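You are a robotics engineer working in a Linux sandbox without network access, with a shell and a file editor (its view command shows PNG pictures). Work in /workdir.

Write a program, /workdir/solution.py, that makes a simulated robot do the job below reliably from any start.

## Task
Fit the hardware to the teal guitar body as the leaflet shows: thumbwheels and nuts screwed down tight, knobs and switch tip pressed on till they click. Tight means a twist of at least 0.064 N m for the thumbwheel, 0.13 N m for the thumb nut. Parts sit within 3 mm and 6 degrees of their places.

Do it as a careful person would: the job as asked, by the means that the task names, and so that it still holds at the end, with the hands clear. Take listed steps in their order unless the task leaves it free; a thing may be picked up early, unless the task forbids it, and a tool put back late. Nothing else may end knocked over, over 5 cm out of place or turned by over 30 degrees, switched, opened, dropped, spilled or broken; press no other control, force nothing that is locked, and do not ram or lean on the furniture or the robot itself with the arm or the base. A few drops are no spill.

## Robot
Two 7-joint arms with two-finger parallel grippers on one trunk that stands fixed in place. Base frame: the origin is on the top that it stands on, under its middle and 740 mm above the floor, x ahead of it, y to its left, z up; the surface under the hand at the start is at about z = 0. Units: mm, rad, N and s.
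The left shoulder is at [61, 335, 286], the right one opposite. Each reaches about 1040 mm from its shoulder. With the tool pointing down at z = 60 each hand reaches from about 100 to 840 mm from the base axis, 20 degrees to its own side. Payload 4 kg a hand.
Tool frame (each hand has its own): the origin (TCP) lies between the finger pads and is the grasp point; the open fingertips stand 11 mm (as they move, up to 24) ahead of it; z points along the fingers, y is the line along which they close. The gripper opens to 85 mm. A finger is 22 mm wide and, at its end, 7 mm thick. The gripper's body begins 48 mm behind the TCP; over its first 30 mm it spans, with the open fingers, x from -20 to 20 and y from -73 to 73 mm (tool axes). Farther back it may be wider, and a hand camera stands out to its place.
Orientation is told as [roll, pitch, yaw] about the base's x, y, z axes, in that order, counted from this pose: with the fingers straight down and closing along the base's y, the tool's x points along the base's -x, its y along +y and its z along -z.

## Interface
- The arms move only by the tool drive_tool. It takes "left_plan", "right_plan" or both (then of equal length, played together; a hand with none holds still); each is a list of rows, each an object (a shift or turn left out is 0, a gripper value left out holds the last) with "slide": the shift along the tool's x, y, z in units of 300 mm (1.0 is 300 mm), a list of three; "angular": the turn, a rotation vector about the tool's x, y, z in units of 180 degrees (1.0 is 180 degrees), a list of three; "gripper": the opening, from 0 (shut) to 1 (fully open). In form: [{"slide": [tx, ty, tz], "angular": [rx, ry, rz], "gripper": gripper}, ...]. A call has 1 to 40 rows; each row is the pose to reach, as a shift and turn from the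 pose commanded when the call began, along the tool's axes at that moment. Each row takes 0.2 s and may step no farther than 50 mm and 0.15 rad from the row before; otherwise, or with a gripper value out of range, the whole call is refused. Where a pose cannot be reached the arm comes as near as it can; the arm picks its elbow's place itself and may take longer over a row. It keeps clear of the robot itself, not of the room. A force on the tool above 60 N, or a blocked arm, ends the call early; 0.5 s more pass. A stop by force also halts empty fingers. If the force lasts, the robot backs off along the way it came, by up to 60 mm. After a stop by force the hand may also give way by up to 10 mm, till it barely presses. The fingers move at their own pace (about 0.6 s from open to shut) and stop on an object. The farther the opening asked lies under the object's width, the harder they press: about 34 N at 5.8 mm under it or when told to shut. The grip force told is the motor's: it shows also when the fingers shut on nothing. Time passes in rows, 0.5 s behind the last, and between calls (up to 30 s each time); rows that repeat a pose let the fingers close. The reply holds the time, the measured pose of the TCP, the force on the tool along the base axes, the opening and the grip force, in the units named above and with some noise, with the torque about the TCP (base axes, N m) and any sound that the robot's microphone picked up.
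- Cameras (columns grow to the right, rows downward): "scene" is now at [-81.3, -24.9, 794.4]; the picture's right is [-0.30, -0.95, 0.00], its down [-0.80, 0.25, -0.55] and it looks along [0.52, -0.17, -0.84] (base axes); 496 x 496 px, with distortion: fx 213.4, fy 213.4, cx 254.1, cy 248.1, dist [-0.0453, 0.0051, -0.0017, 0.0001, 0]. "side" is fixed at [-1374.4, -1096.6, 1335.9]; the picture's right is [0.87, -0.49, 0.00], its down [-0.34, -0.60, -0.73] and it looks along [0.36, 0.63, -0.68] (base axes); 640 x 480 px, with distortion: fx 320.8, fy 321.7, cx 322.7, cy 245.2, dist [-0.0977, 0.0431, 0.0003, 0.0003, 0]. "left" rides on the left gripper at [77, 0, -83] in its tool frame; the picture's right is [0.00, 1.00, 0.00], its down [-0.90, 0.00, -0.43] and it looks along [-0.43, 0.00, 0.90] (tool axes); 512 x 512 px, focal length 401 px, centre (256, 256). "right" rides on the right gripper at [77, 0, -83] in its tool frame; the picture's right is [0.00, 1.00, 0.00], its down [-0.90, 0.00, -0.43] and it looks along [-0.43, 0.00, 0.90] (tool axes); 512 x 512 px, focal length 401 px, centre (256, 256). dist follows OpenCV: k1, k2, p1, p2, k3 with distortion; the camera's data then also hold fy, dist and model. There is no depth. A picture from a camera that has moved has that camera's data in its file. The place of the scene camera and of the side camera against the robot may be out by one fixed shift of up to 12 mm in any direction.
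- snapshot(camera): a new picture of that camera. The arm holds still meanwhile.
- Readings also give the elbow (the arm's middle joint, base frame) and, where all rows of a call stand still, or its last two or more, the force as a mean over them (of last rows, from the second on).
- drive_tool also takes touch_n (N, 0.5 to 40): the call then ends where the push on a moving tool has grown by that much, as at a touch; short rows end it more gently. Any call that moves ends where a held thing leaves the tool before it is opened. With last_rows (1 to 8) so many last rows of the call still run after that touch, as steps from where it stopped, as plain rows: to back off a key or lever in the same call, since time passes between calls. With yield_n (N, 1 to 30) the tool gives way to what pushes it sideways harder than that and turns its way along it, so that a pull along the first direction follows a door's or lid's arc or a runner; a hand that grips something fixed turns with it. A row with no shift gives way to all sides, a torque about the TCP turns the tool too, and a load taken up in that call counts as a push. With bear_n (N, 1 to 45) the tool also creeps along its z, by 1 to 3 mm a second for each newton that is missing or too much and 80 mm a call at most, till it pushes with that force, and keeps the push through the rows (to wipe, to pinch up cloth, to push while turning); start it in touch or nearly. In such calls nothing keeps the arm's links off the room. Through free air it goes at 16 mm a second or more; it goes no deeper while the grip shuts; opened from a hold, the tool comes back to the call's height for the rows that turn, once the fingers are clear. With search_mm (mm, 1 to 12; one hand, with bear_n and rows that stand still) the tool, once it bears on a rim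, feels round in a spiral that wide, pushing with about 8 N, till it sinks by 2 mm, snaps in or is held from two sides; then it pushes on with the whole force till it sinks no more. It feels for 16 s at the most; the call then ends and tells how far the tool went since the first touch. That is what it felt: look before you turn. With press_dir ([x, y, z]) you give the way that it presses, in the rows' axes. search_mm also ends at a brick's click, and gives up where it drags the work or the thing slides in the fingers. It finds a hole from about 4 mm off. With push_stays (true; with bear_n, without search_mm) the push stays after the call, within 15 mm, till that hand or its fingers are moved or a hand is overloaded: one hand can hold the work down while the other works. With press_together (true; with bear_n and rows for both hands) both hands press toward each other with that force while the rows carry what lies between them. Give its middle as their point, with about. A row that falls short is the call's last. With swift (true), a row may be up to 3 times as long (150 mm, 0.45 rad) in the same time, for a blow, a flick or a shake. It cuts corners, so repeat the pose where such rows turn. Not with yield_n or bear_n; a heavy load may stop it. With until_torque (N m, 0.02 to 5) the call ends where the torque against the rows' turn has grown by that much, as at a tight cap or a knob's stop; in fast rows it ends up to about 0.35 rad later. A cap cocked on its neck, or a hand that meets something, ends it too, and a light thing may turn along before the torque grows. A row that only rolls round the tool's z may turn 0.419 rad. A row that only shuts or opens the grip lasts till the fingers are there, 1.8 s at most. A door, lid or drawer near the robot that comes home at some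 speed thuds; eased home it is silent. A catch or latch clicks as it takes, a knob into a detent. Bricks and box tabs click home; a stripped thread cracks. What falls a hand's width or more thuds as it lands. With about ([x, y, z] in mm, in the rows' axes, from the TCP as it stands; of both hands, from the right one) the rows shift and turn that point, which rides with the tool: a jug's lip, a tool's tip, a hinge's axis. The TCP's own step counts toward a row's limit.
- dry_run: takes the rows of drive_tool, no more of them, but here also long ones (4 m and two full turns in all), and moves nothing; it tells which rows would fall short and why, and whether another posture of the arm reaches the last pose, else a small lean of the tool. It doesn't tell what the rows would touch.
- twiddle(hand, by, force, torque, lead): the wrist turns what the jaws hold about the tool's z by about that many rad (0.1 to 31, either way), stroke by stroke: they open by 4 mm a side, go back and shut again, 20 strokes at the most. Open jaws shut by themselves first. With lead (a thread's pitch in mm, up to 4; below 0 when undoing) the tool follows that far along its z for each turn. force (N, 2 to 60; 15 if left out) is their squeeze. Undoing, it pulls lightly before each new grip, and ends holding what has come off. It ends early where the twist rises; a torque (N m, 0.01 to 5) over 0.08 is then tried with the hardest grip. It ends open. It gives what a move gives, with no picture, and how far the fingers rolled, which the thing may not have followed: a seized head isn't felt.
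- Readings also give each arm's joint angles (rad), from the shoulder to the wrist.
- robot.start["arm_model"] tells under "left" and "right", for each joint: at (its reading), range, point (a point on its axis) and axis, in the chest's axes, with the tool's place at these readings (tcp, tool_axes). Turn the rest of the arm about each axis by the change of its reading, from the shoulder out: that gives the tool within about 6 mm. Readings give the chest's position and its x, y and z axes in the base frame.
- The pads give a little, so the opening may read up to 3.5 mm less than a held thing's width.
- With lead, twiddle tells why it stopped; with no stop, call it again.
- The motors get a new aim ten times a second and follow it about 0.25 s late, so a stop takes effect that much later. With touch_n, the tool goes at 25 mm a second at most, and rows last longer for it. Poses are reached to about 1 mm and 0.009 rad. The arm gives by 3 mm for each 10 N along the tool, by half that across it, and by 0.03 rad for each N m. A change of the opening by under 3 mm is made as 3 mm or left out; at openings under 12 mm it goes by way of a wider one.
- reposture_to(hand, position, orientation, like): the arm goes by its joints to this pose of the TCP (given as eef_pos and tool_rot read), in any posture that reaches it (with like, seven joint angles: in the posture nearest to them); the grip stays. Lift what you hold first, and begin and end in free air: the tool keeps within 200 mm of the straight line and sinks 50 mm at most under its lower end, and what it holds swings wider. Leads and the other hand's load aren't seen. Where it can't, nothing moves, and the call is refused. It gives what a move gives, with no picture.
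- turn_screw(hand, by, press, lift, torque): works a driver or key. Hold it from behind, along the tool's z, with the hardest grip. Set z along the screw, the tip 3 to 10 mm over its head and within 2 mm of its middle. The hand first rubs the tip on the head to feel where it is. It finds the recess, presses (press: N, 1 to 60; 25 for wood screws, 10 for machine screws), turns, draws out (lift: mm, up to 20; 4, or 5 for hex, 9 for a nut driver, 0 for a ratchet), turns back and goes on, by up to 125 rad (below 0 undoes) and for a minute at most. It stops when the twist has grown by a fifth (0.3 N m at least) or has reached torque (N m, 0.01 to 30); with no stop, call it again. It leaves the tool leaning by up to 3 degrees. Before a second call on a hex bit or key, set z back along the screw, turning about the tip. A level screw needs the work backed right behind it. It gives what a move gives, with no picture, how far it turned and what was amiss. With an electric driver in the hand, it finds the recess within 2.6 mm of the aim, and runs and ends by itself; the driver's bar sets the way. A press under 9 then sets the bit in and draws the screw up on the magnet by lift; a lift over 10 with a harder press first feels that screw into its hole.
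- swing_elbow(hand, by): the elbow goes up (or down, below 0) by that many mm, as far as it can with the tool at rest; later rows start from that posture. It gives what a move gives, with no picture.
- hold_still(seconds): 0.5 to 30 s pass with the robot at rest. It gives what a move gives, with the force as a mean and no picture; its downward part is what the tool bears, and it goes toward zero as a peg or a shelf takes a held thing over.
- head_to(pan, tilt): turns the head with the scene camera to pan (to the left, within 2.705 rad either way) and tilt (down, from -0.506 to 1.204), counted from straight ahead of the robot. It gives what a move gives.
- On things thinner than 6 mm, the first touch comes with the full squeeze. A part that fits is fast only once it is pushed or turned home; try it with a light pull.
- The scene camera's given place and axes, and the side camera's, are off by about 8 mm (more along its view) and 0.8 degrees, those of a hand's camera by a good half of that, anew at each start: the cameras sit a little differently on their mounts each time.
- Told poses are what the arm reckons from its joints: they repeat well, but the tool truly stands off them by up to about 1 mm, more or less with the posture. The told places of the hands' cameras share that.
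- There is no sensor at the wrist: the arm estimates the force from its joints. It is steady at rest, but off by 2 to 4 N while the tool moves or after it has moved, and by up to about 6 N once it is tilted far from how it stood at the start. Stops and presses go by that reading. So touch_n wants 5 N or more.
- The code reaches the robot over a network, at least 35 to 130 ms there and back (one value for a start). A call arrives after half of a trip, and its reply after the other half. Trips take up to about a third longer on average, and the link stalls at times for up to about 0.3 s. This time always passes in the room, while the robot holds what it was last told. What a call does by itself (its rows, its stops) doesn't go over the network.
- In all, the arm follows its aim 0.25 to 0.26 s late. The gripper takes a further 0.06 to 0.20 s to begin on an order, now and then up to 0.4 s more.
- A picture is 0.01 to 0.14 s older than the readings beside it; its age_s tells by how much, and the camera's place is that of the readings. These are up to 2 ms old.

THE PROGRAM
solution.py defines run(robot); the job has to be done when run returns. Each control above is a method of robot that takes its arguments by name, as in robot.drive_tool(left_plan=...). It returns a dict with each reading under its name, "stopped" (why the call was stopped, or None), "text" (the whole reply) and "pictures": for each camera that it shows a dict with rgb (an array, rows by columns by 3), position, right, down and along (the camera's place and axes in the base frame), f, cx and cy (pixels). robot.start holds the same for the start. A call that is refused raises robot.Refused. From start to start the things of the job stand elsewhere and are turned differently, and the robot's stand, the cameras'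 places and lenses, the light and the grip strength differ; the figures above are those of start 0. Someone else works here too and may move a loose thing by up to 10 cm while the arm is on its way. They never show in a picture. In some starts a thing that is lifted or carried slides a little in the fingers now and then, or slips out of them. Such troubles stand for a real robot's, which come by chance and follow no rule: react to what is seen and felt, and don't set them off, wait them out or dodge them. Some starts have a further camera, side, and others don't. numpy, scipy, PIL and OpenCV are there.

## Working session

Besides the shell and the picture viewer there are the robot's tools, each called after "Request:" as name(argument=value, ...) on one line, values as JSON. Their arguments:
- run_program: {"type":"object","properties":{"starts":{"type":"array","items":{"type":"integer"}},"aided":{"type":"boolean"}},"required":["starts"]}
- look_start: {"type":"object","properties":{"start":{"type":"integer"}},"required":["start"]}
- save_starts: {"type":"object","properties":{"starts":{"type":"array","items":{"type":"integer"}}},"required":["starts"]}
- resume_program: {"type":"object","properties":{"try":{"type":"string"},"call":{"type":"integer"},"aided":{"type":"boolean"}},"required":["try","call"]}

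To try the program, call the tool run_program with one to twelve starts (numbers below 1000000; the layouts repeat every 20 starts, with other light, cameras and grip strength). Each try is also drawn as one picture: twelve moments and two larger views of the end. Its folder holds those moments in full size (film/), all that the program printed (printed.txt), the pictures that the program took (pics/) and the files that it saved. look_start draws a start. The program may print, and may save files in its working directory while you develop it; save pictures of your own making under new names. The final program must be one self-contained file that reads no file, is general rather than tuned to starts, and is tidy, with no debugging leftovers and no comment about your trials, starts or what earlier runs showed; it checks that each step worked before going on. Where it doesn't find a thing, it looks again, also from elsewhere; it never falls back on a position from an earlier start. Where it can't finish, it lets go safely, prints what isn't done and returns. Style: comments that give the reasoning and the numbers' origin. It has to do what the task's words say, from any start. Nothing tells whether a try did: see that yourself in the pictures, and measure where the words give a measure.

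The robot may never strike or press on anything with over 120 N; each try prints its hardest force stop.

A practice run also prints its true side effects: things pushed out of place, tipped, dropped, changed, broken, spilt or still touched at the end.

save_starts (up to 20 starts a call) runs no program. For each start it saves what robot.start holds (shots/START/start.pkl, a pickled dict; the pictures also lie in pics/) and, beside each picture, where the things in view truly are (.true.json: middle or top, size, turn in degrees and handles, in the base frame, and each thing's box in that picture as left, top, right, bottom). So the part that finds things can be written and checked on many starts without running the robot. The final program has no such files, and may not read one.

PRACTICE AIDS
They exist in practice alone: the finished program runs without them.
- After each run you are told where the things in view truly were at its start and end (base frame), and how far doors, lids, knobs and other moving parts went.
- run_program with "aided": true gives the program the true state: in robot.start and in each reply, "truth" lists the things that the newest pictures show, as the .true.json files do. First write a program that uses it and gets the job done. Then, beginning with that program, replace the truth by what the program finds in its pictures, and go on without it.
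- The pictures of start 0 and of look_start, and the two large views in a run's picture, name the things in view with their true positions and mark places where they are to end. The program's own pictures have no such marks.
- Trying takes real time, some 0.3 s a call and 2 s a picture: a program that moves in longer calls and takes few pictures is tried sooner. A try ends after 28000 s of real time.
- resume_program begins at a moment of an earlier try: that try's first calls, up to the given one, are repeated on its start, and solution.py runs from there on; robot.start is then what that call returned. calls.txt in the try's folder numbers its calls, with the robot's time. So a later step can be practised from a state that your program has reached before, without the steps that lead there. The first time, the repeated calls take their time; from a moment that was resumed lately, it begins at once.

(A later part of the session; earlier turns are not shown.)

```bash
cd /workdir; cat src/c_arm.py
```

```text
# ---------------------------------------------------------------- arms

UPPER_ARM, FOREARM, WRIST_TO_TCP = 421.0, 314.0, 309.0    # from robot.start["arm_model"]
SHOULDERS = {'left': np.array([60.0, 330.0, 286.0]), 'right': np.array([60.0, -330.0, 286.0])}
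ROW_MM, ROW_RAD = 45.0, 0.135   # a tenth under the limits of one row
FULL_OPEN = 85.0
PAD_HALF = 11.0                 # half a finger's width


def tip_reach(opening):
    """How far the fingertips stand ahead of the TCP: 11 mm when open, on 57 mm parallel links."""
    return math.sqrt(57.0 ** 2 - (opening / 2 - 5.9) ** 2) - 32.8


def hand_balls(width, spare=0.0):
    """The hand as balls (x, y, z, radius) in the tool frame, for all openings from width to width + spare.

    The fingers' balls are points on their edges."""
    tip, opening = tip_reach(width), min(width + spare, FULL_OPEN)
    inner, balls = opening / 2, []
    for side in (-1, 1):
        # A pad is 7 to 8 mm thick; 6.5 mm up its backing makes that 13 mm.
        balls += [(x, side * y, z, 1.0) for x in (-PAD_HALF, 0, PAD_HALF)
                  for y, z in ((width / 2, tip), (inner + 8, tip), (inner + 13, tip - 6.5), (inner + 14, tip - 22))]
        balls += [(0, side * (inner + 10), tip - 42, 18.0), (0, side * (38 + opening / 6), -52, 23.0)]
    balls += [(0, 0, -70, 30.0), (-34, 0, -103, 30.0), (60, 0, -105, 26.0), (85, 0, -97, 24.0), (52, 0, -160, 34.0)]
    balls += [(0, 0, -z, 47.0) for z in (112, 150, 190, 230, 270, 309)]
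    return np.array(balls)


def hand_corners(opening):
    """Convex pieces, in the tool frame, that cover what the hand's camera sees of the hand."""
    tip, inner = tip_reach(opening), opening / 2
    section = ((inner - 1, tip + 2), (inner + 11, tip + 2), (inner + 17, tip - 6), (inner - 1, tip - 60),
               (inner + 45, tip - 38), (inner + 70, tip - 60))
    fingers = [[(x, side * y, z) for x in (-14, 14) for y, z in section] for side in (-1, 1)]
    return fingers + [[(x, y, -46) for x in (0, 22) for y in (-50, 50)]]


def radius_for(shoulder_angle, rise):
    """How far out the wrist is, at this rise over the shoulder, when the upper arm leans out by that angle."""
    drop = UPPER_ARM * math.cos(shoulder_angle) - rise
    return UPPER_ARM * math.sin(shoulder_angle) + math.sqrt(max(FOREARM ** 2 - drop ** 2, 0.0))


def straight(start, goal, step=10.0):
    """Poses along the straight way, both ends included."""
    distance, angle = start.gap(goal)
    return start.towards(goal, np.linspace(0, 1, 2 + int(max(distance / step, angle / 0.06))))


def paced(path):
    """Cut a finely sampled path into rows that keep within a row's limits and start and end gently."""
    gaps = [a.gap(b) for a, b in zip(path, path[1:])]
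    run = np.cumsum([0.0] + [max(d / ROW_MM, a / ROW_RAD) + 1e-9 for d, a in gaps])
    if run[-1] < 0.1:
        return path[-1:]
    middles = np.arange(math.ceil(run[-1]) + 2) + 0.5
    steps = np.minimum(2, np.minimum(middles, middles[::-1]))
    places = np.interp(np.cumsum(steps) * run[-1] / steps.sum(), run, np.arange(len(path)))
    index = np.minimum(places.astype(int), len(path) - 2)
    return [path[i].towards(path[i + 1], [place - i])[0] for i, place in zip(index, places)]


class Arm:
    """One arm with its gripper and camera. aim is the pose from which the next rows count."""

    def __init__(self, robot, name):
        self.robot, self.name = robot, name
        self.side = 1 if name == 'left' else -1
        self.shoulder = SHOULDERS[name]
        self.reply = robot.start
        self.aim = self.pose
        self.mount = np.zeros(6)    # see View.remount
        self.grey = None            # see View.tones
        self.heard_click = False
        self.parked = False
        self.load = None            # the part in the fingers
        self.held = None            # its pose in the tool's frame
        self.across = 0.0           # its width between the pads
        self.holding = 0.0          # the opening read when it was gripped

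    # ---- readings

    def read(self, key):
        return np.array(self.reply[f'{self.name}_{key}'], float)

    @property
    def pose(self):
        axes = Rotation.from_euler('xyz', self.read('tool_rot')).as_matrix() @ np.diag([-1.0, 1.0, -1.0])
        return Pose(self.read('eef_pos'), axes)

    @property
    def width(self):
        return min(float(self.read('gripper_width')), FULL_OPEN)

    @property
    def lift(self):
        """The upward force on the tool. It has an offset, so only its changes count."""
        return self.read('contact_force')[2]

    @property
    def lost_load(self):
        """The fingers are told to shut for as long as they hold, so they close on when a part slips out."""
        return self.load is not None and self.width < self.holding - 3

    def check_load(self):
        if self.lost_load:
            raise Trouble(f'the {self.load.kind.name} has left the fingers')

    def call(self, control, **arguments):
        """Use one of the robot's controls. Returns why it ended early, or None."""
        try:
            self.reply = getattr(self.robot, control)(**arguments)
        except self.robot.Refused as refusal:
            raise Trouble(f'{control} was refused: {refusal}') from None
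        text = self.reply['text']
        self.heard_click |= bool(re.search(r'heard:.*(snap|click)', text))
        log_call(self, control, arguments)  # DEV
        return self.reply['stopped'] or ('a row was out of reach' if 'out of reach' in text else None)

    def look(self):
        self.settle()
        self.check_load()
        view = View(self.robot.snapshot(camera=self.name)['pictures'][self.name]).remount(self.mount)
        view.tool, view.grey = self.pose, self.grey
        for corners in hand_corners(self.width):
            view.hide(view.tool.apply(corners))
        log_view(self, view)  # DEV
        return view

    def would_show(self, poses, points):
        """For each pose of the tool, the share of the points that its camera has in view past fingers and load."""
        view = View(self.robot.start['pictures'][self.name])
        view.camera = HAND_CAMERA
        load = [self.held.apply(corners) for corners in self.load.kind.blocks] if self.load else []
        for corners in hand_corners(self.width) + load:
            view.hide(corners)
        return [view.shows(view.project(pose.local(points))).mean() for pose in poses]

    # ---- moving

    def plan(self, rows, opening=None):
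        plan, before = [], np.zeros(3)
        for pose in rows:
            step = self.aim.inverse() @ pose
            angular = Rotation.from_matrix(step.R).as_rotvec()
            # Past half a turn the vector has to grow on instead of flipping over.
            before = min(angular, angular - 2 * math.pi * unit(angular), key=lambda v: np.linalg.norm(v - before))
            row = {'slide': (step.p / 300).tolist(), 'angular': (before / math.pi).tolist()}
            if opening is not None:
                row['gripper'] = min(opening / FULL_OPEN, 1.0)
            plan.append(row)
        return {f'{self.name}_plan': plan}

    def drive(self, rows, opening=None, **options):
        """Play the rows. Returns why they ended early, or None."""
        while rows:
            # Rows are given as turns from the call's first pose; beyond 2.8 rad a new call is begun.
            count = next((k for k, row in enumerate(rows[:40]) if k and self.aim.gap(row)[1] > 2.8), 40)
            batch, rows = rows[:count], rows[count:]
            stopped = self.call('drive_tool', **self.plan(batch, opening), **options)
            self.aim = batch[-1]
            if stopped or 'bear_n' in options:
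                self.settle()
                return stopped
        return None

    def settle(self):
        """Wait till the arm has stopped swaying, and count on from where it stands.

        The arm stays up to 1 mm off what is commanded; counting from the reading takes that out."""
        for _ in range(6):
            before = self.pose
            self.call('hold_still', seconds=0.5)
            if before.gap(self.pose)[0] < 0.12:
                break
        self.aim = self.pose

    def grip(self, opening):
        self.drive([self.aim], opening)

    def slide(self, goal):
        """A short, straight move through free air."""
        stopped = self.drive(paced(straight(self.aim, goal)))
        if stopped:
            raise Trouble(f'the {self.name} arm was stopped: {stopped}')

    def approach(self, goal, rises):
        """Come down over goal in stages, ending at the last of the rises.

        Each stop is off to the side by a steady part and by about 0.3 mm of chance. Going by the
        mean of all stops takes out the one without chasing the other."""
        for count, rise in enumerate(rises, 2):
            self.slide(goal.shifted(rise * UP))
            self.aim = self.aim.shifted((self.pose.p - self.aim.p) / count)

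    def feel(self, *poses, step=1.5):
        """Go slowly through these poses or to the first touch. Returns how far above the last the tool ends."""
        rows = [row for start, goal in zip((self.aim, *poses), poses) for row in straight(start, goal, step)[1:]]
        # The force reading is off by up to 4 N on the move, so 7 N is the lightest sure touch.
        self.drive(rows, touch_n=7)
        return self.pose.p[2] - poses[-1].p[2]

    def push(self, force, **options):
        """Bear straight down."""
        return self.drive([self.aim] * 5, bear_n=force, press_dir=(-self.aim.R[2]).tolist(), **options)

    def ease(self, unloaded):
        """Take the push off, or the hand would jump down on opening. The arm gives 0.3 mm a newton."""
        for _ in range(3):
            if self.lift - unloaded > 3:
                self.drive(straight(self.aim, self.aim.shifted(UP * 0.3 * (self.lift - unloaded - 1)), 3)[1:])
                self.settle()

    def can_follow(self, rows):
        """Ask the robot. dry_run takes only 40 rows, but long ones, so the rows are thinned out."""
        rows = rows[::-math.ceil(len(rows) / 40)][::-1]
        try:
            text = self.robot.dry_run(**self.plan(rows))['text']
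        except self.robot.Refused:
            return False
        if 'every row is in reach' not in text: log('   dry run:', len(rows), re.sub(r'(, \d+)+(, \d+)', r' ..\2', text)[:170].replace('\n', ' / '))  # DEV
        if f' {len(rows)} (row' in text and 'no clear posture' in text:
            raise OutOfReach(f'the {self.name} arm does not reach {rows[-1].p.round()}')
        return 'every row is in reach' in text

    def raise_elbow(self):
        """The arm picks its elbow's place itself. All planning here assumes that it stands up."""
        if abs(self.read('joint angles')[2]) > 0.9 and self.read('joint angles')[1] > 0:
            self.call('swing_elbow', hand=self.name, by=300)
            self.settle()
        _, shoulder, twist, *_ = self.read('joint angles')
        if (abs(twist) > 1.3 or shoulder < -0.1) and self.aim.p[2] > 250:
            # The shoulder has flipped over; the way back leads through the upright upper arm.
            _, azimuth, _, _, _, roll = self.polar(self.aim)
            goal = self.from_polar([radius_for(0, 330), azimuth, 307, 0, 0, np.clip(roll, -2, 2)])
            angles = Rotation.from_matrix(goal.R @ np.diag([-1.0, 1.0, -1.0])).as_euler('xyz')
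            with contextlib.suppress(Trouble):
                self.call('reposture_to', hand=self.name, position=goal.p.tolist(), orientation=angles.tolist(),
                          like=self.joints_for(goal))
                self.settle()

    # ---- a rough model of the arm, for choosing poses and ways

    def elbow_for(self, pose):
        """The wrist's middle, and the elbow's place when it stands straight above the line to it."""
        wrist = pose.p - WRIST_TO_TCP * pose.R[:, 2]
        offset = wrist - self.shoulder
        distance, radius = math.hypot(*offset), max(math.hypot(*offset[:2]), 1e-6)
        cosine = (UPPER_ARM ** 2 + distance ** 2 - FOREARM ** 2) / (2 * UPPER_ARM * distance)
        rise = math.atan2(offset[2], radius) + arccos(cosine)
        return wrist, self.shoulder + UPPER_ARM * np.append(offset[:2] / radius * math.cos(rise), math.sin(rise))

    def joints_for(self, pose):
        """The joint angles for a pose with the elbow up."""
        wrist, elbow = self.elbow_for(pose)
        azimuth = math.atan2(wrist[1] - self.shoulder[1], wrist[0] - self.shoulder[0])
        out, across, _ = turn_z(azimuth).T
        upper, fore, (x, y, z) = (elbow - self.shoulder) / UPPER_ARM, unit(wrist - elbow), pose.R.T
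        twist = math.atan2(z @ across, z @ (fore[2] * out - (fore @ out) * UP))
        return [-self.side * azimuth, math.atan2(upper @ out, upper[2]), 0.0, arccos(upper @ fore),
                self.side * twist, arccos(fore @ z), -self.side * math.atan2(fore @ y, fore @ x)]

    def strain(self, pose):
        """0 for a comfortable pose, more near joint limits and singular postures, infinite beyond."""
        distance = math.hypot(*(pose.p - WRIST_TO_TCP * pose.R[:, 2] - self.shoulder))
        # The elbow's range allows 244 to 735 mm from shoulder to wrist.
        if not 252 < distance < 724:
            return math.inf
        swing, shoulder, _, _, twist, bend, roll = self.joints_for(pose)
        if abs(swing) > 2.4 or shoulder < 0.05 or abs(twist) > 2 or bend > 1.92 or abs(roll) > 2.65:
            return math.inf
        return (max(0.0, 290 - distance) / 60 + max(0.0, distance - 680) / 60 + 8 * max(0.0, 0.22 - shoulder)
                + 3 * max(0.0, 0.45 - bend) + 0.1 * abs(roll) + 1.5 * max(0.0, abs(roll) - 1.9))

    def polar(self, pose):
        """A pose as the arm sees it: the wrist's radius and azimuth about the shoulder, the TCP's
        height, and the tool's tilt (two values) and roll against the arm's upright plane."""
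        offset = pose.p - WRIST_TO_TCP * pose.R[:, 2] - self.shoulder
        azimuth = math.atan2(offset[1], offset[0])
        axes = turn_z(-azimuth) @ pose.R
        across = math.hypot(axes[0, 2], axes[1, 2])
        tilt = np.array([axes[1, 2], -axes[0, 2], 0.0]) * math.atan2(across, -axes[2, 2]) / max(across, 1e-9)
        level = turn(-tilt) @ axes
        roll = math.atan2(level[1, 0], level[0, 0])
        # Of roll's values a turn apart, the one that the last joint has.
        last_joint = -self.side * self.joints_for(pose)[6]
        return np.array([math.hypot(*offset[:2]), azimuth, pose.p[2], *tilt[:2], last_joint + wrap(roll - last_joint)])

    def from_polar(self, polar):
        radius, azimuth, z, tilt_x, tilt_y, roll = polar
        axes = turn_z(azimuth) @ turn([tilt_x, tilt_y, 0.0]) @ tool_axes(roll)
        p = self.shoulder + turn_z(azimuth)[:, 0] * radius + WRIST_TO_TCP * axes[:, 2]
        return Pose([p[0], p[1], z], axes)

    def raised(self, pose, height):
        """The pose lifted straight up towards this height, as far as the arm goes with ease."""
        while pose.p[2] < height - 0.1:
            higher = pose.shifted(UP * min(20, height - pose.p[2]))
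            if self.strain(higher) > max(self.strain(pose) + 0.5, 1.5):
                break
            pose = higher
        return pose

    def crossings(self, leave, arrive, height):
        """Paths at this height from one pose to another: the straight one, and swings round the shoulder.

        A swing rolls the way that the last joint allows, not the shortest way, and keeps the upper arm
        leaning out, since upright it is singular and may flip over. Its different radii give a choice
        of ways past the mast."""
        def aloft(polar, radius):
            rise = height + WRIST_TO_TCP * math.cos(math.hypot(*polar[3:5])) - self.shoulder[2]
            least = max(radius_for(0.22, rise), math.sqrt(max(265 ** 2 - rise ** 2, 0.0)))
            most = math.sqrt(max(722 ** 2 - rise ** 2, 0.0))
            return np.r_[min(max(radius, least), most), polar[1], height, polar[3:]]

        start, end = self.polar(leave), self.polar(arrive)
        if np.allclose(leave.p[:2], self.aim.p[:2]):
            last_joint = -self.side * self.read('joint angles')[6]
            start[5] = last_joint + wrap(start[5] - last_joint)
        across = straight(leave, arrive)
        worst = max(self.strain(leave), self.strain(arrive)) + 0.5
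        if abs(end[5] - start[5]) + abs(end[1] - start[1]) < 3 and max(map(self.strain, across)) < worst:
            yield across
        fine = [15, 0.03, 15, 0.08, 0.08, 0.1]      # steps of about 15 mm in each of the polar values
        for radii in [(start[0], end[0])] + [(radius, radius) for radius in (end[0], start[0], 450, 350, 550)]:
            corners = [aloft(start, start[0]), aloft(start, radii[0]), aloft(end, radii[1]), aloft(end, end[0])]
            swing = [self.from_polar(polar) for a, b in zip(corners, corners[1:])
                     for polar in np.linspace(a, b, 2 + int(np.abs((b - a) / fine).max()))]
            yield straight(leave, swing[0]) + swing + straight(swing[-1], arrive)

    def balls(self, poses, hand):
        """Hand, forearm and upper arm as balls in the base frame: their centres for each pose, and their radii."""
        wrists, elbows = np.moveaxis([self.elbow_for(pose) for pose in poses], 1, 0)
        links = [wrists + (elbows - wrists) * k / 4 for k in (1, 2, 3, 4)]
        links += [elbows + (self.shoulder - elbows) * k / 5 for k in (1, 2)]
        hands = np.array([pose.apply(hand[:, :3]) for pose in poses])
        return np.hstack([hands, np.stack(links, 1)]), np.r_[hand[:, 3], np.full(6, 60.0)]

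    def hand(self):
        """The hand as it is now, with what it holds, as balls in the tool frame."""
        balls = hand_balls(self.width)
        if self.load is None:
            return balls
        points = self.held.apply(self.load.kind.corners)
        return np.vstack([balls, np.column_stack([points, np.ones(len(points))])])

    def rods(self, pose, elbow):
        wrist = pose.p - WRIST_TO_TCP * pose.R[:, 2]
        return [Rod(self.shoulder, elbow, 60), Rod(elbow, wrist, 60), Rod(wrist, pose.p, 100)]

    def parking(self, azimuth=1.2):
        """A pose out to its own side and above everything."""
        return self.from_polar([470, self.side * azimuth, 330, 0, 0, 0])
```

```bash
cd /workdir; cat src/e_edges.py src/f_body.py
```

```text
# ---------------------------------------------------------------- fitting shapes to edges

class Edges:
    """Points on a thing's edges, each with the edge's direction and the normals of its two faces.

    A smooth edge, as between the facets of a cylinder, shows only where it is the silhouette."""

    def __init__(self, points, tangents, faces, smooth):
        self.points, self.tangents, self.faces, self.smooth = points, tangents, faces, smooth

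    def __add__(self, other):
        return Edges(*map(np.concatenate, zip(vars(self).values(), vars(other).values())))

    def __getitem__(self, chosen):
        return Edges(*(values[chosen] for values in vars(self).values()))

    def moved(self, pose):
        return Edges(pose.apply(self.points), self.tangents @ pose.R.T, self.faces @ pose.R.T, self.smooth)

    def seen_from(self, eye):
        facing = (unit(eye - self.points)[:, None] * self.faces).sum(-1)
        return np.where(self.smooth, facing.prod(1) < 0, facing.max(1) > 0.2)


def join(edges):
    return functools.reduce(Edges.__add__, edges)


def edge(start, end, faces, smooth=False):
    count = math.ceil(np.linalg.norm(end - start) / 3)
    points = start + np.outer((np.arange(count) + 0.5) / count, end - start)
    return Edges(points, np.tile(unit(end - start), (count, 1)), np.tile(faces, (count, 1, 1)), np.full(count, smooth))


def lifted(polygon, z):
    return np.column_stack([polygon, np.full(len(polygon), float(z))])


def rim(polygon, z, face=UP, walled=False):
    """The edge round a counter-clockwise polygon on a level face; walled if the face ends there."""
    corners = lifted(polygon, z)
    return join(edge(a, b, [face, np.cross(unit(b - a), UP) if walled else face])
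                for a, b in zip(corners, np.roll(corners, -1, 0)))


def solid(polygon, low, high, rounding=0.0):
    """The edges of an upright prism. A rounded top edge shows halfway round its bend, 0.3 radii in and down."""
    corners = lifted(polygon, low)
    walls = np.cross(unit(np.roll(corners, -1, 0) - corners), UP)
    uprights = [edge(corner, corner + (high - low - rounding) * UP, faces, len(polygon) > 8)
                for corner, faces in zip(corners, zip(walls, np.roll(walls, 1, 0)))]
    top = polygon * (1 - 0.6 * rounding / np.ptp(polygon, axis=0))
    return join([rim(top, high - 0.3 * rounding, UP, True), rim(polygon, low, -UP, True), *uprights])


def contrast(steps):
    return np.linalg.norm(steps, axis=-1)


def trace(view, edges, reach, strength=contrast):
    """Look across each edge, up to reach pixels, for the strongest step in colour.

    Returns which points are in view, the pixels found, the direction searched and the strengths."""
    pixels = view.project(edges.points)
    along = unit(view.project(edges.points + 0.1 * edges.tangents) - pixels)
    across = along[:, ::-1] * [-1, 1]
    shown = view.shows(pixels) & edges.seen_from(view.camera.p)
    pixels, along, across = pixels[shown], along[shown], across[shown]
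    offsets = np.arange(-reach - 1, reach + 1.1, 0.25)
    lines = pixels[:, None] + offsets[:, None] * across[:, None]
    profile = view.colours(np.array([lines + k * along[:, None] for k in (-1, 0, 1)])).mean(0)
    steps, offsets = strength(profile[:, 8:] - profile[:, :-8]), offsets[4:-4]
    # Of two edges the nearer is preferred, and a slope at the window's end is no edge.
    peaks = (steps[:, 1:-1] >= steps[:, :-2]) & (steps[:, 1:-1] > steps[:, 2:])
    merit = peaks * steps[:, 1:-1] / (1 + 2 * (offsets[1:-1] / reach) ** 2)
    row, k = np.arange(len(steps)), merit.argmax(1) + 1
    before, best, after = steps[row, k - 1], steps[row, k], steps[row, k + 1]
    fine = np.clip(0.125 * (before - after) / np.minimum(before - 2 * best + after, -1e-6), -0.2, 0.2)
    return shown, pixels + (offsets[k] + fine)[:, None] * across, across, np.maximum(best, 0) * peaks.any(1)


def fit_edges(scene, spread, reaches, strength=contrast):
    """Find the values x for which scene(x), a list of (view, edges), lies on the pictures' edges.

    spread is how far each value may be expected from 0. Returns x and, for each view, the number
    of points in view and how many of them lie on an edge."""
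    spread = np.maximum(spread, 1e-6)
    x = np.zeros(len(spread))
    for reach in reaches:
        traced = [trace(view, edges, reach, strength) for view, edges in scene(x)]

        def misses(values):
            return np.concatenate([((view.project(edges.points[shown]) - pixels) * across).sum(1)
                                   for (view, edges), (shown, pixels, across, _) in zip(scene(values), traced)])

        miss = misses(x)
        slopes = np.stack([misses(x + step) - miss for step in np.diag(spread) * 1e-3], 1) * 1e3
        clear = clearness(np.concatenate([t[3] for t in traced]))
        # Cauchy weights; the fit is linear enough to keep one set of slopes while they settle.
        step = np.zeros(len(x))
        for scale in (reach, reach / 2, reach / 4, reach / 4, reach / 4):
            weights = clear / (scale ** 2 + (miss + slopes @ step) ** 2)
            step = -np.linalg.solve(slopes.T * weights @ slopes + np.eye(len(x)), slopes.T * weights @ miss + x / spread)
        x = x + step * spread
    on_edge = clear * np.exp(-(miss + slopes @ step) ** 2 / 2)
    counts = [len(t[3]) for t in traced]
    return x, np.array(counts), np.array([part.sum() for part in np.split(on_edge, np.cumsum(counts)[:-1])])


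def clearness(strength):
    """0 to 1. The pictures' grain makes steps of up to about 8 of 255 levels."""
    return strength ** 4 / (strength ** 4 + 12.0 ** 4)


def nudged(pose, x, axes=np.eye(3)):
    """The pose shifted by x[:3] and turned about its origin by x[3:6], both along these axes."""
    return Pose(pose.p + axes @ x[:3], turn(axes @ x[3:6]) @ pose.R)


def alignment(view, points, tangents):
    """How well the picture's edges run along these tangents, summed over the last axis; each counts up to 1."""
    pixels = view.project(points)
    shown = view.shows(pixels)
    if not shown.any():
        return shown.sum(-1)
    dx, dy = np.moveaxis(unit(view.project(points + 0.1 * tangents) - pixels), -1, 0)
    cosine, sine = np.moveaxis(sample(view.directions(), pixels), -1, 0)
    return ((cosine * (dx * dx - dy * dy) + sine * 2 * dx * dy) * shown).sum(-1)


def agreement(view, edges, shifts, most=1000):
    """For each shift, the alignment of the edges that face the camera, estimated from at most so many points."""
    edges = edges[edges.seen_from(view.camera.p)]
    every = 1 + len(edges.points) // most
    return every * alignment(view, edges.points[::every] + shifts[:, None], edges.tangents[::every])


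def roam(views, edges, pose, spread):
    """A random search over all six freedoms that narrows down on its best tries. Returns the best pose."""
    random, edges = np.random.default_rng(0), edges[::1 + len(edges.points) // 70]
    tries = random.normal(0, spread, (3000, 6))
    for _ in range(9):
        axes = np.swapaxes(Rotation.from_rotvec(tries[:, 3:]).as_matrix() @ pose.R, 1, 2)
        points = edges.points @ axes + pose.p + tries[:, None, :3]
        best = tries[np.argsort(-sum(alignment(view, points, edges.tangents @ axes) for view in views))[:40]]
        # New tries scatter round the best ones half as widely as these do round their mean.
        scatter = random.multivariate_normal(np.zeros(6), np.cov(best.T) / 4, 600)
        tries = np.vstack([best, random.choice(best, 600) + scatter])
    return nudged(pose, best[0])


def locate(views, edges, pose, spread, axes=np.eye(3), x=(0,), y=(0,), z=(0,), roll=(0,), pitch=(0,), yaw=(0,)):
    """Fit a rigid shape to the pictures, starting from the best of all these nudges to its pose.

    Returns the pose and, for each view, a match from 0 to 1: the share of the edges that lie where
    the pose puts them and run its way. What is out of view counts against it beyond half of the shape."""
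    shifts, turns = np.array(list(itertools.product(x, y, z)), float), list(itertools.product(roll, pitch, yaw))
    start = pose
    if len(shifts) * len(turns) > 1:
        turned = [edges.moved(nudged(pose, np.r_[0.0, 0, 0, angles], axes)) for angles in turns]
        scores = np.array([sum(agreement(view, shape, shifts @ axes.T, 150) for view in views) for shape in turned])
        i, j = np.unravel_index(scores.argmax(), scores.shape)
        start = nudged(pose, np.r_[shifts[j], turns[i]], axes)

    def scene(values):
        moved = edges.moved(nudged(start, values, axes))
        return [(view, moved) for view in views]

    values, shown, found = fit_edges(scene, spread, (4, 3, 2, 2))
    along, facing = np.array([(max(0, agreement(view, shape, np.zeros((1, 3)))[0]), shape.seen_from(view.camera.p).sum())
                              for view, shape in scene(values)]).T
    return nudged(start, values, axes), np.sqrt(found * along) / np.maximum(shown, facing / 2 + 1)


def span(reach, step=1.0):
    """Even steps through 0 that reach about so far to each side."""
    count = round(reach / step)
    return np.arange(-count, count + 1) * step


# ---------------------------------------------------------------- the guitar body

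# The body's frame: the origin is the middle of the bridge pickup's cavity on the top face, x points
# to the neck. All sizes were measured in the hand cameras' pictures.
MAT_TOP, BODY_TOP = 2.0, 46.0
OUTLINE = np.array([
    (-189, -22), (-189, 16), (-185, 46), (-175, 80), (-160, 107), (-142, 128), (-119, 142), (-86, 149), (-49, 148),
    (-17, 138), (42, 109), (65, 106), (94, 110), (145, 124), (178, 125), (197, 116), (208, 102), (211, 89), (208, 82),
    (190, 64), (182, 50), (182, 42), (194, 22), (194, -25), (186, -36), (160, -38), (148, -50), (149, -60), (174, -77),
    (182, -88), (182, -102), (172, -110), (160, -114), (109, -113), (74, -108), (46, -109), (32, -114), (6, -128),
    (-31, -146), (-57, -152), (-88, -152), (-122, -143), (-148, -126), (-162, -110), (-174, -86), (-184, -58)], float)
CAVITIES = [box(39.3, 71.2), box(39.3, 71.2, 97)]
NECK_POCKET = box(50, 53.7, 153.1)
POCKET_EDGES = rim(NECK_POCKET, 0)[rim(NECK_POCKET, 0).points[:, 0] < 175]     # it is open towards the neck
RECESS_EDGES = rim(CAVITIES[0], 0) + rim(CAVITIES[1], 0) + POCKET_EDGES
POSTS, STUDS = [(-41, -37), (-41, 37)], [(-91, -41), (-91, 41)]
POTS = [(-13, -98), (-63, -116), (-113, -106), (-148, -68)]
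PINS, SWITCH = [(52, -72), (112, -75)], (152, 84)
# What stands on the body, as (polygon, foot, top). Shafts show 0.5 mm thinner than they are.
FITTINGS = [(circle(diameter, *at, corners=16), low, high) for places, diameter, low, high in (
    (POSTS, 12, 0, 2), (POSTS, 4.5, 2, 19.5), (STUDS, 5.5, 0, 30), (POTS, 5.3, 2, 13.5),
    (PINS, 12, 0, 6), (PINS, 3.5, 6, 13.5), ([SWITCH], 11, 0, 6), ([SWITCH], 3, 6, 20)) for at in places]
FITTINGS += [(circle(11, corners=6)[::-1, ::-1] + at, 0, 2) for at in POTS]
LANDMARKS = join([RECESS_EDGES, *(solid(*fitting) for fitting in FITTINGS)])


def wood_to_teal(steps):
    return steps @ [-1.0, 1.0, 1.0]


def spot_body(view, grid, yaws):
    """Match the outline to the picture's teal. Returns the score (about 1 for the body) and the pose."""
    pixels = view.project(grid.at(BODY_TOP))
    red, green, blue = np.moveaxis(view.colours(pixels), -1, 0)
    teal = (green > 1.15 * red + 3) & (blue > 1.03 * red)
    # The varnish mirrors the lamps, so white counts neither for nor against.
    glare = np.minimum(red, blue) > (np.median(green[teal]) if teal.any() else 255)
    evidence = (np.where(teal, 1.0, np.where(glare, 0.0, -1.0)) * view.shows(pixels)).astype(np.float32)
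    patch = Grid((-260, -260), (260 + grid.cell / 2,) * 2, grid.cell)
    border = np.ones((int(40 / grid.cell) | 1,) * 2)
    matches = []
    for yaw in yaws:
        outline, *recesses = [polygon @ turn_z(yaw)[:2, :2].T for polygon in [OUTLINE, NECK_POCKET] + CAVITIES]
        inside = patch.fill(outline)
        template = (1.5 * inside - 0.5 * cv2.dilate(inside, border) - 4.0 * patch.fill(*recesses)) / inside.sum()
        scores = cv2.filter2D(evidence, -1, template.astype(np.float32), borderType=cv2.BORDER_CONSTANT)
        matches.append((scores.max(), upright([*grid.xy.reshape(-1, 2)[scores.argmax()], BODY_TOP], yaw)))
    return max(matches, key=lambda match: match[0])


def respot_body(view, body, reach):
    grid = Grid(body.p[:2] - 260 - reach, body.p[:2] + 260 + reach, 3)
    return spot_body(view, grid, body.yaw + np.radians(np.arange(-30, 31, 2)))


def calibrate(views, body):
    """Fit the camera's mount and the body's pose to the recesses' edges, seen from all round.

    Returns both, and the share of the edges that were found where the fit puts them."""
    def scene(x):
        edges = RECESS_EDGES.moved(nudged(body, x[6:]))
        return [(view.remount(x[:6]), edges) for view in views]

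    # An arm that reaches the body in few ways cannot tell its height from the camera's, so that is held tightly.
    body, spread = Pose([*body.p[:2], BODY_TOP], body.R), [6, 6, 8, 0.012, 0.012, 0.012, 10, 10, 0.15, 0, 0, 0.05]
    x, shown, found = fit_edges(scene, spread, (25, 25, 20, 16, 12, 8, 6, 4, 3, 2), wood_to_teal)
    return x[:6], nudged(body, x[6:]), found.sum() / max(shown.sum(), 1)


def mat_colour(views, body):
    """The mat is the dull, dark ground round the body."""
    around = body.apply(lifted(np.vstack([OUTLINE * 1.12, OUTLINE * 1.2]), MAT_TOP - BODY_TOP))
    colours = np.vstack([view.colours(view.project(around))[view.shows(view.project(around))] for view in views])
    dull = (colours.max(1) < 1.35 * colours.min(1)) & (colours[:, 1] < 140)
    if dull.sum() < 8:
        raise Trouble('the mat round the body is not in view')
    return np.median(colours[dull], 0)
```

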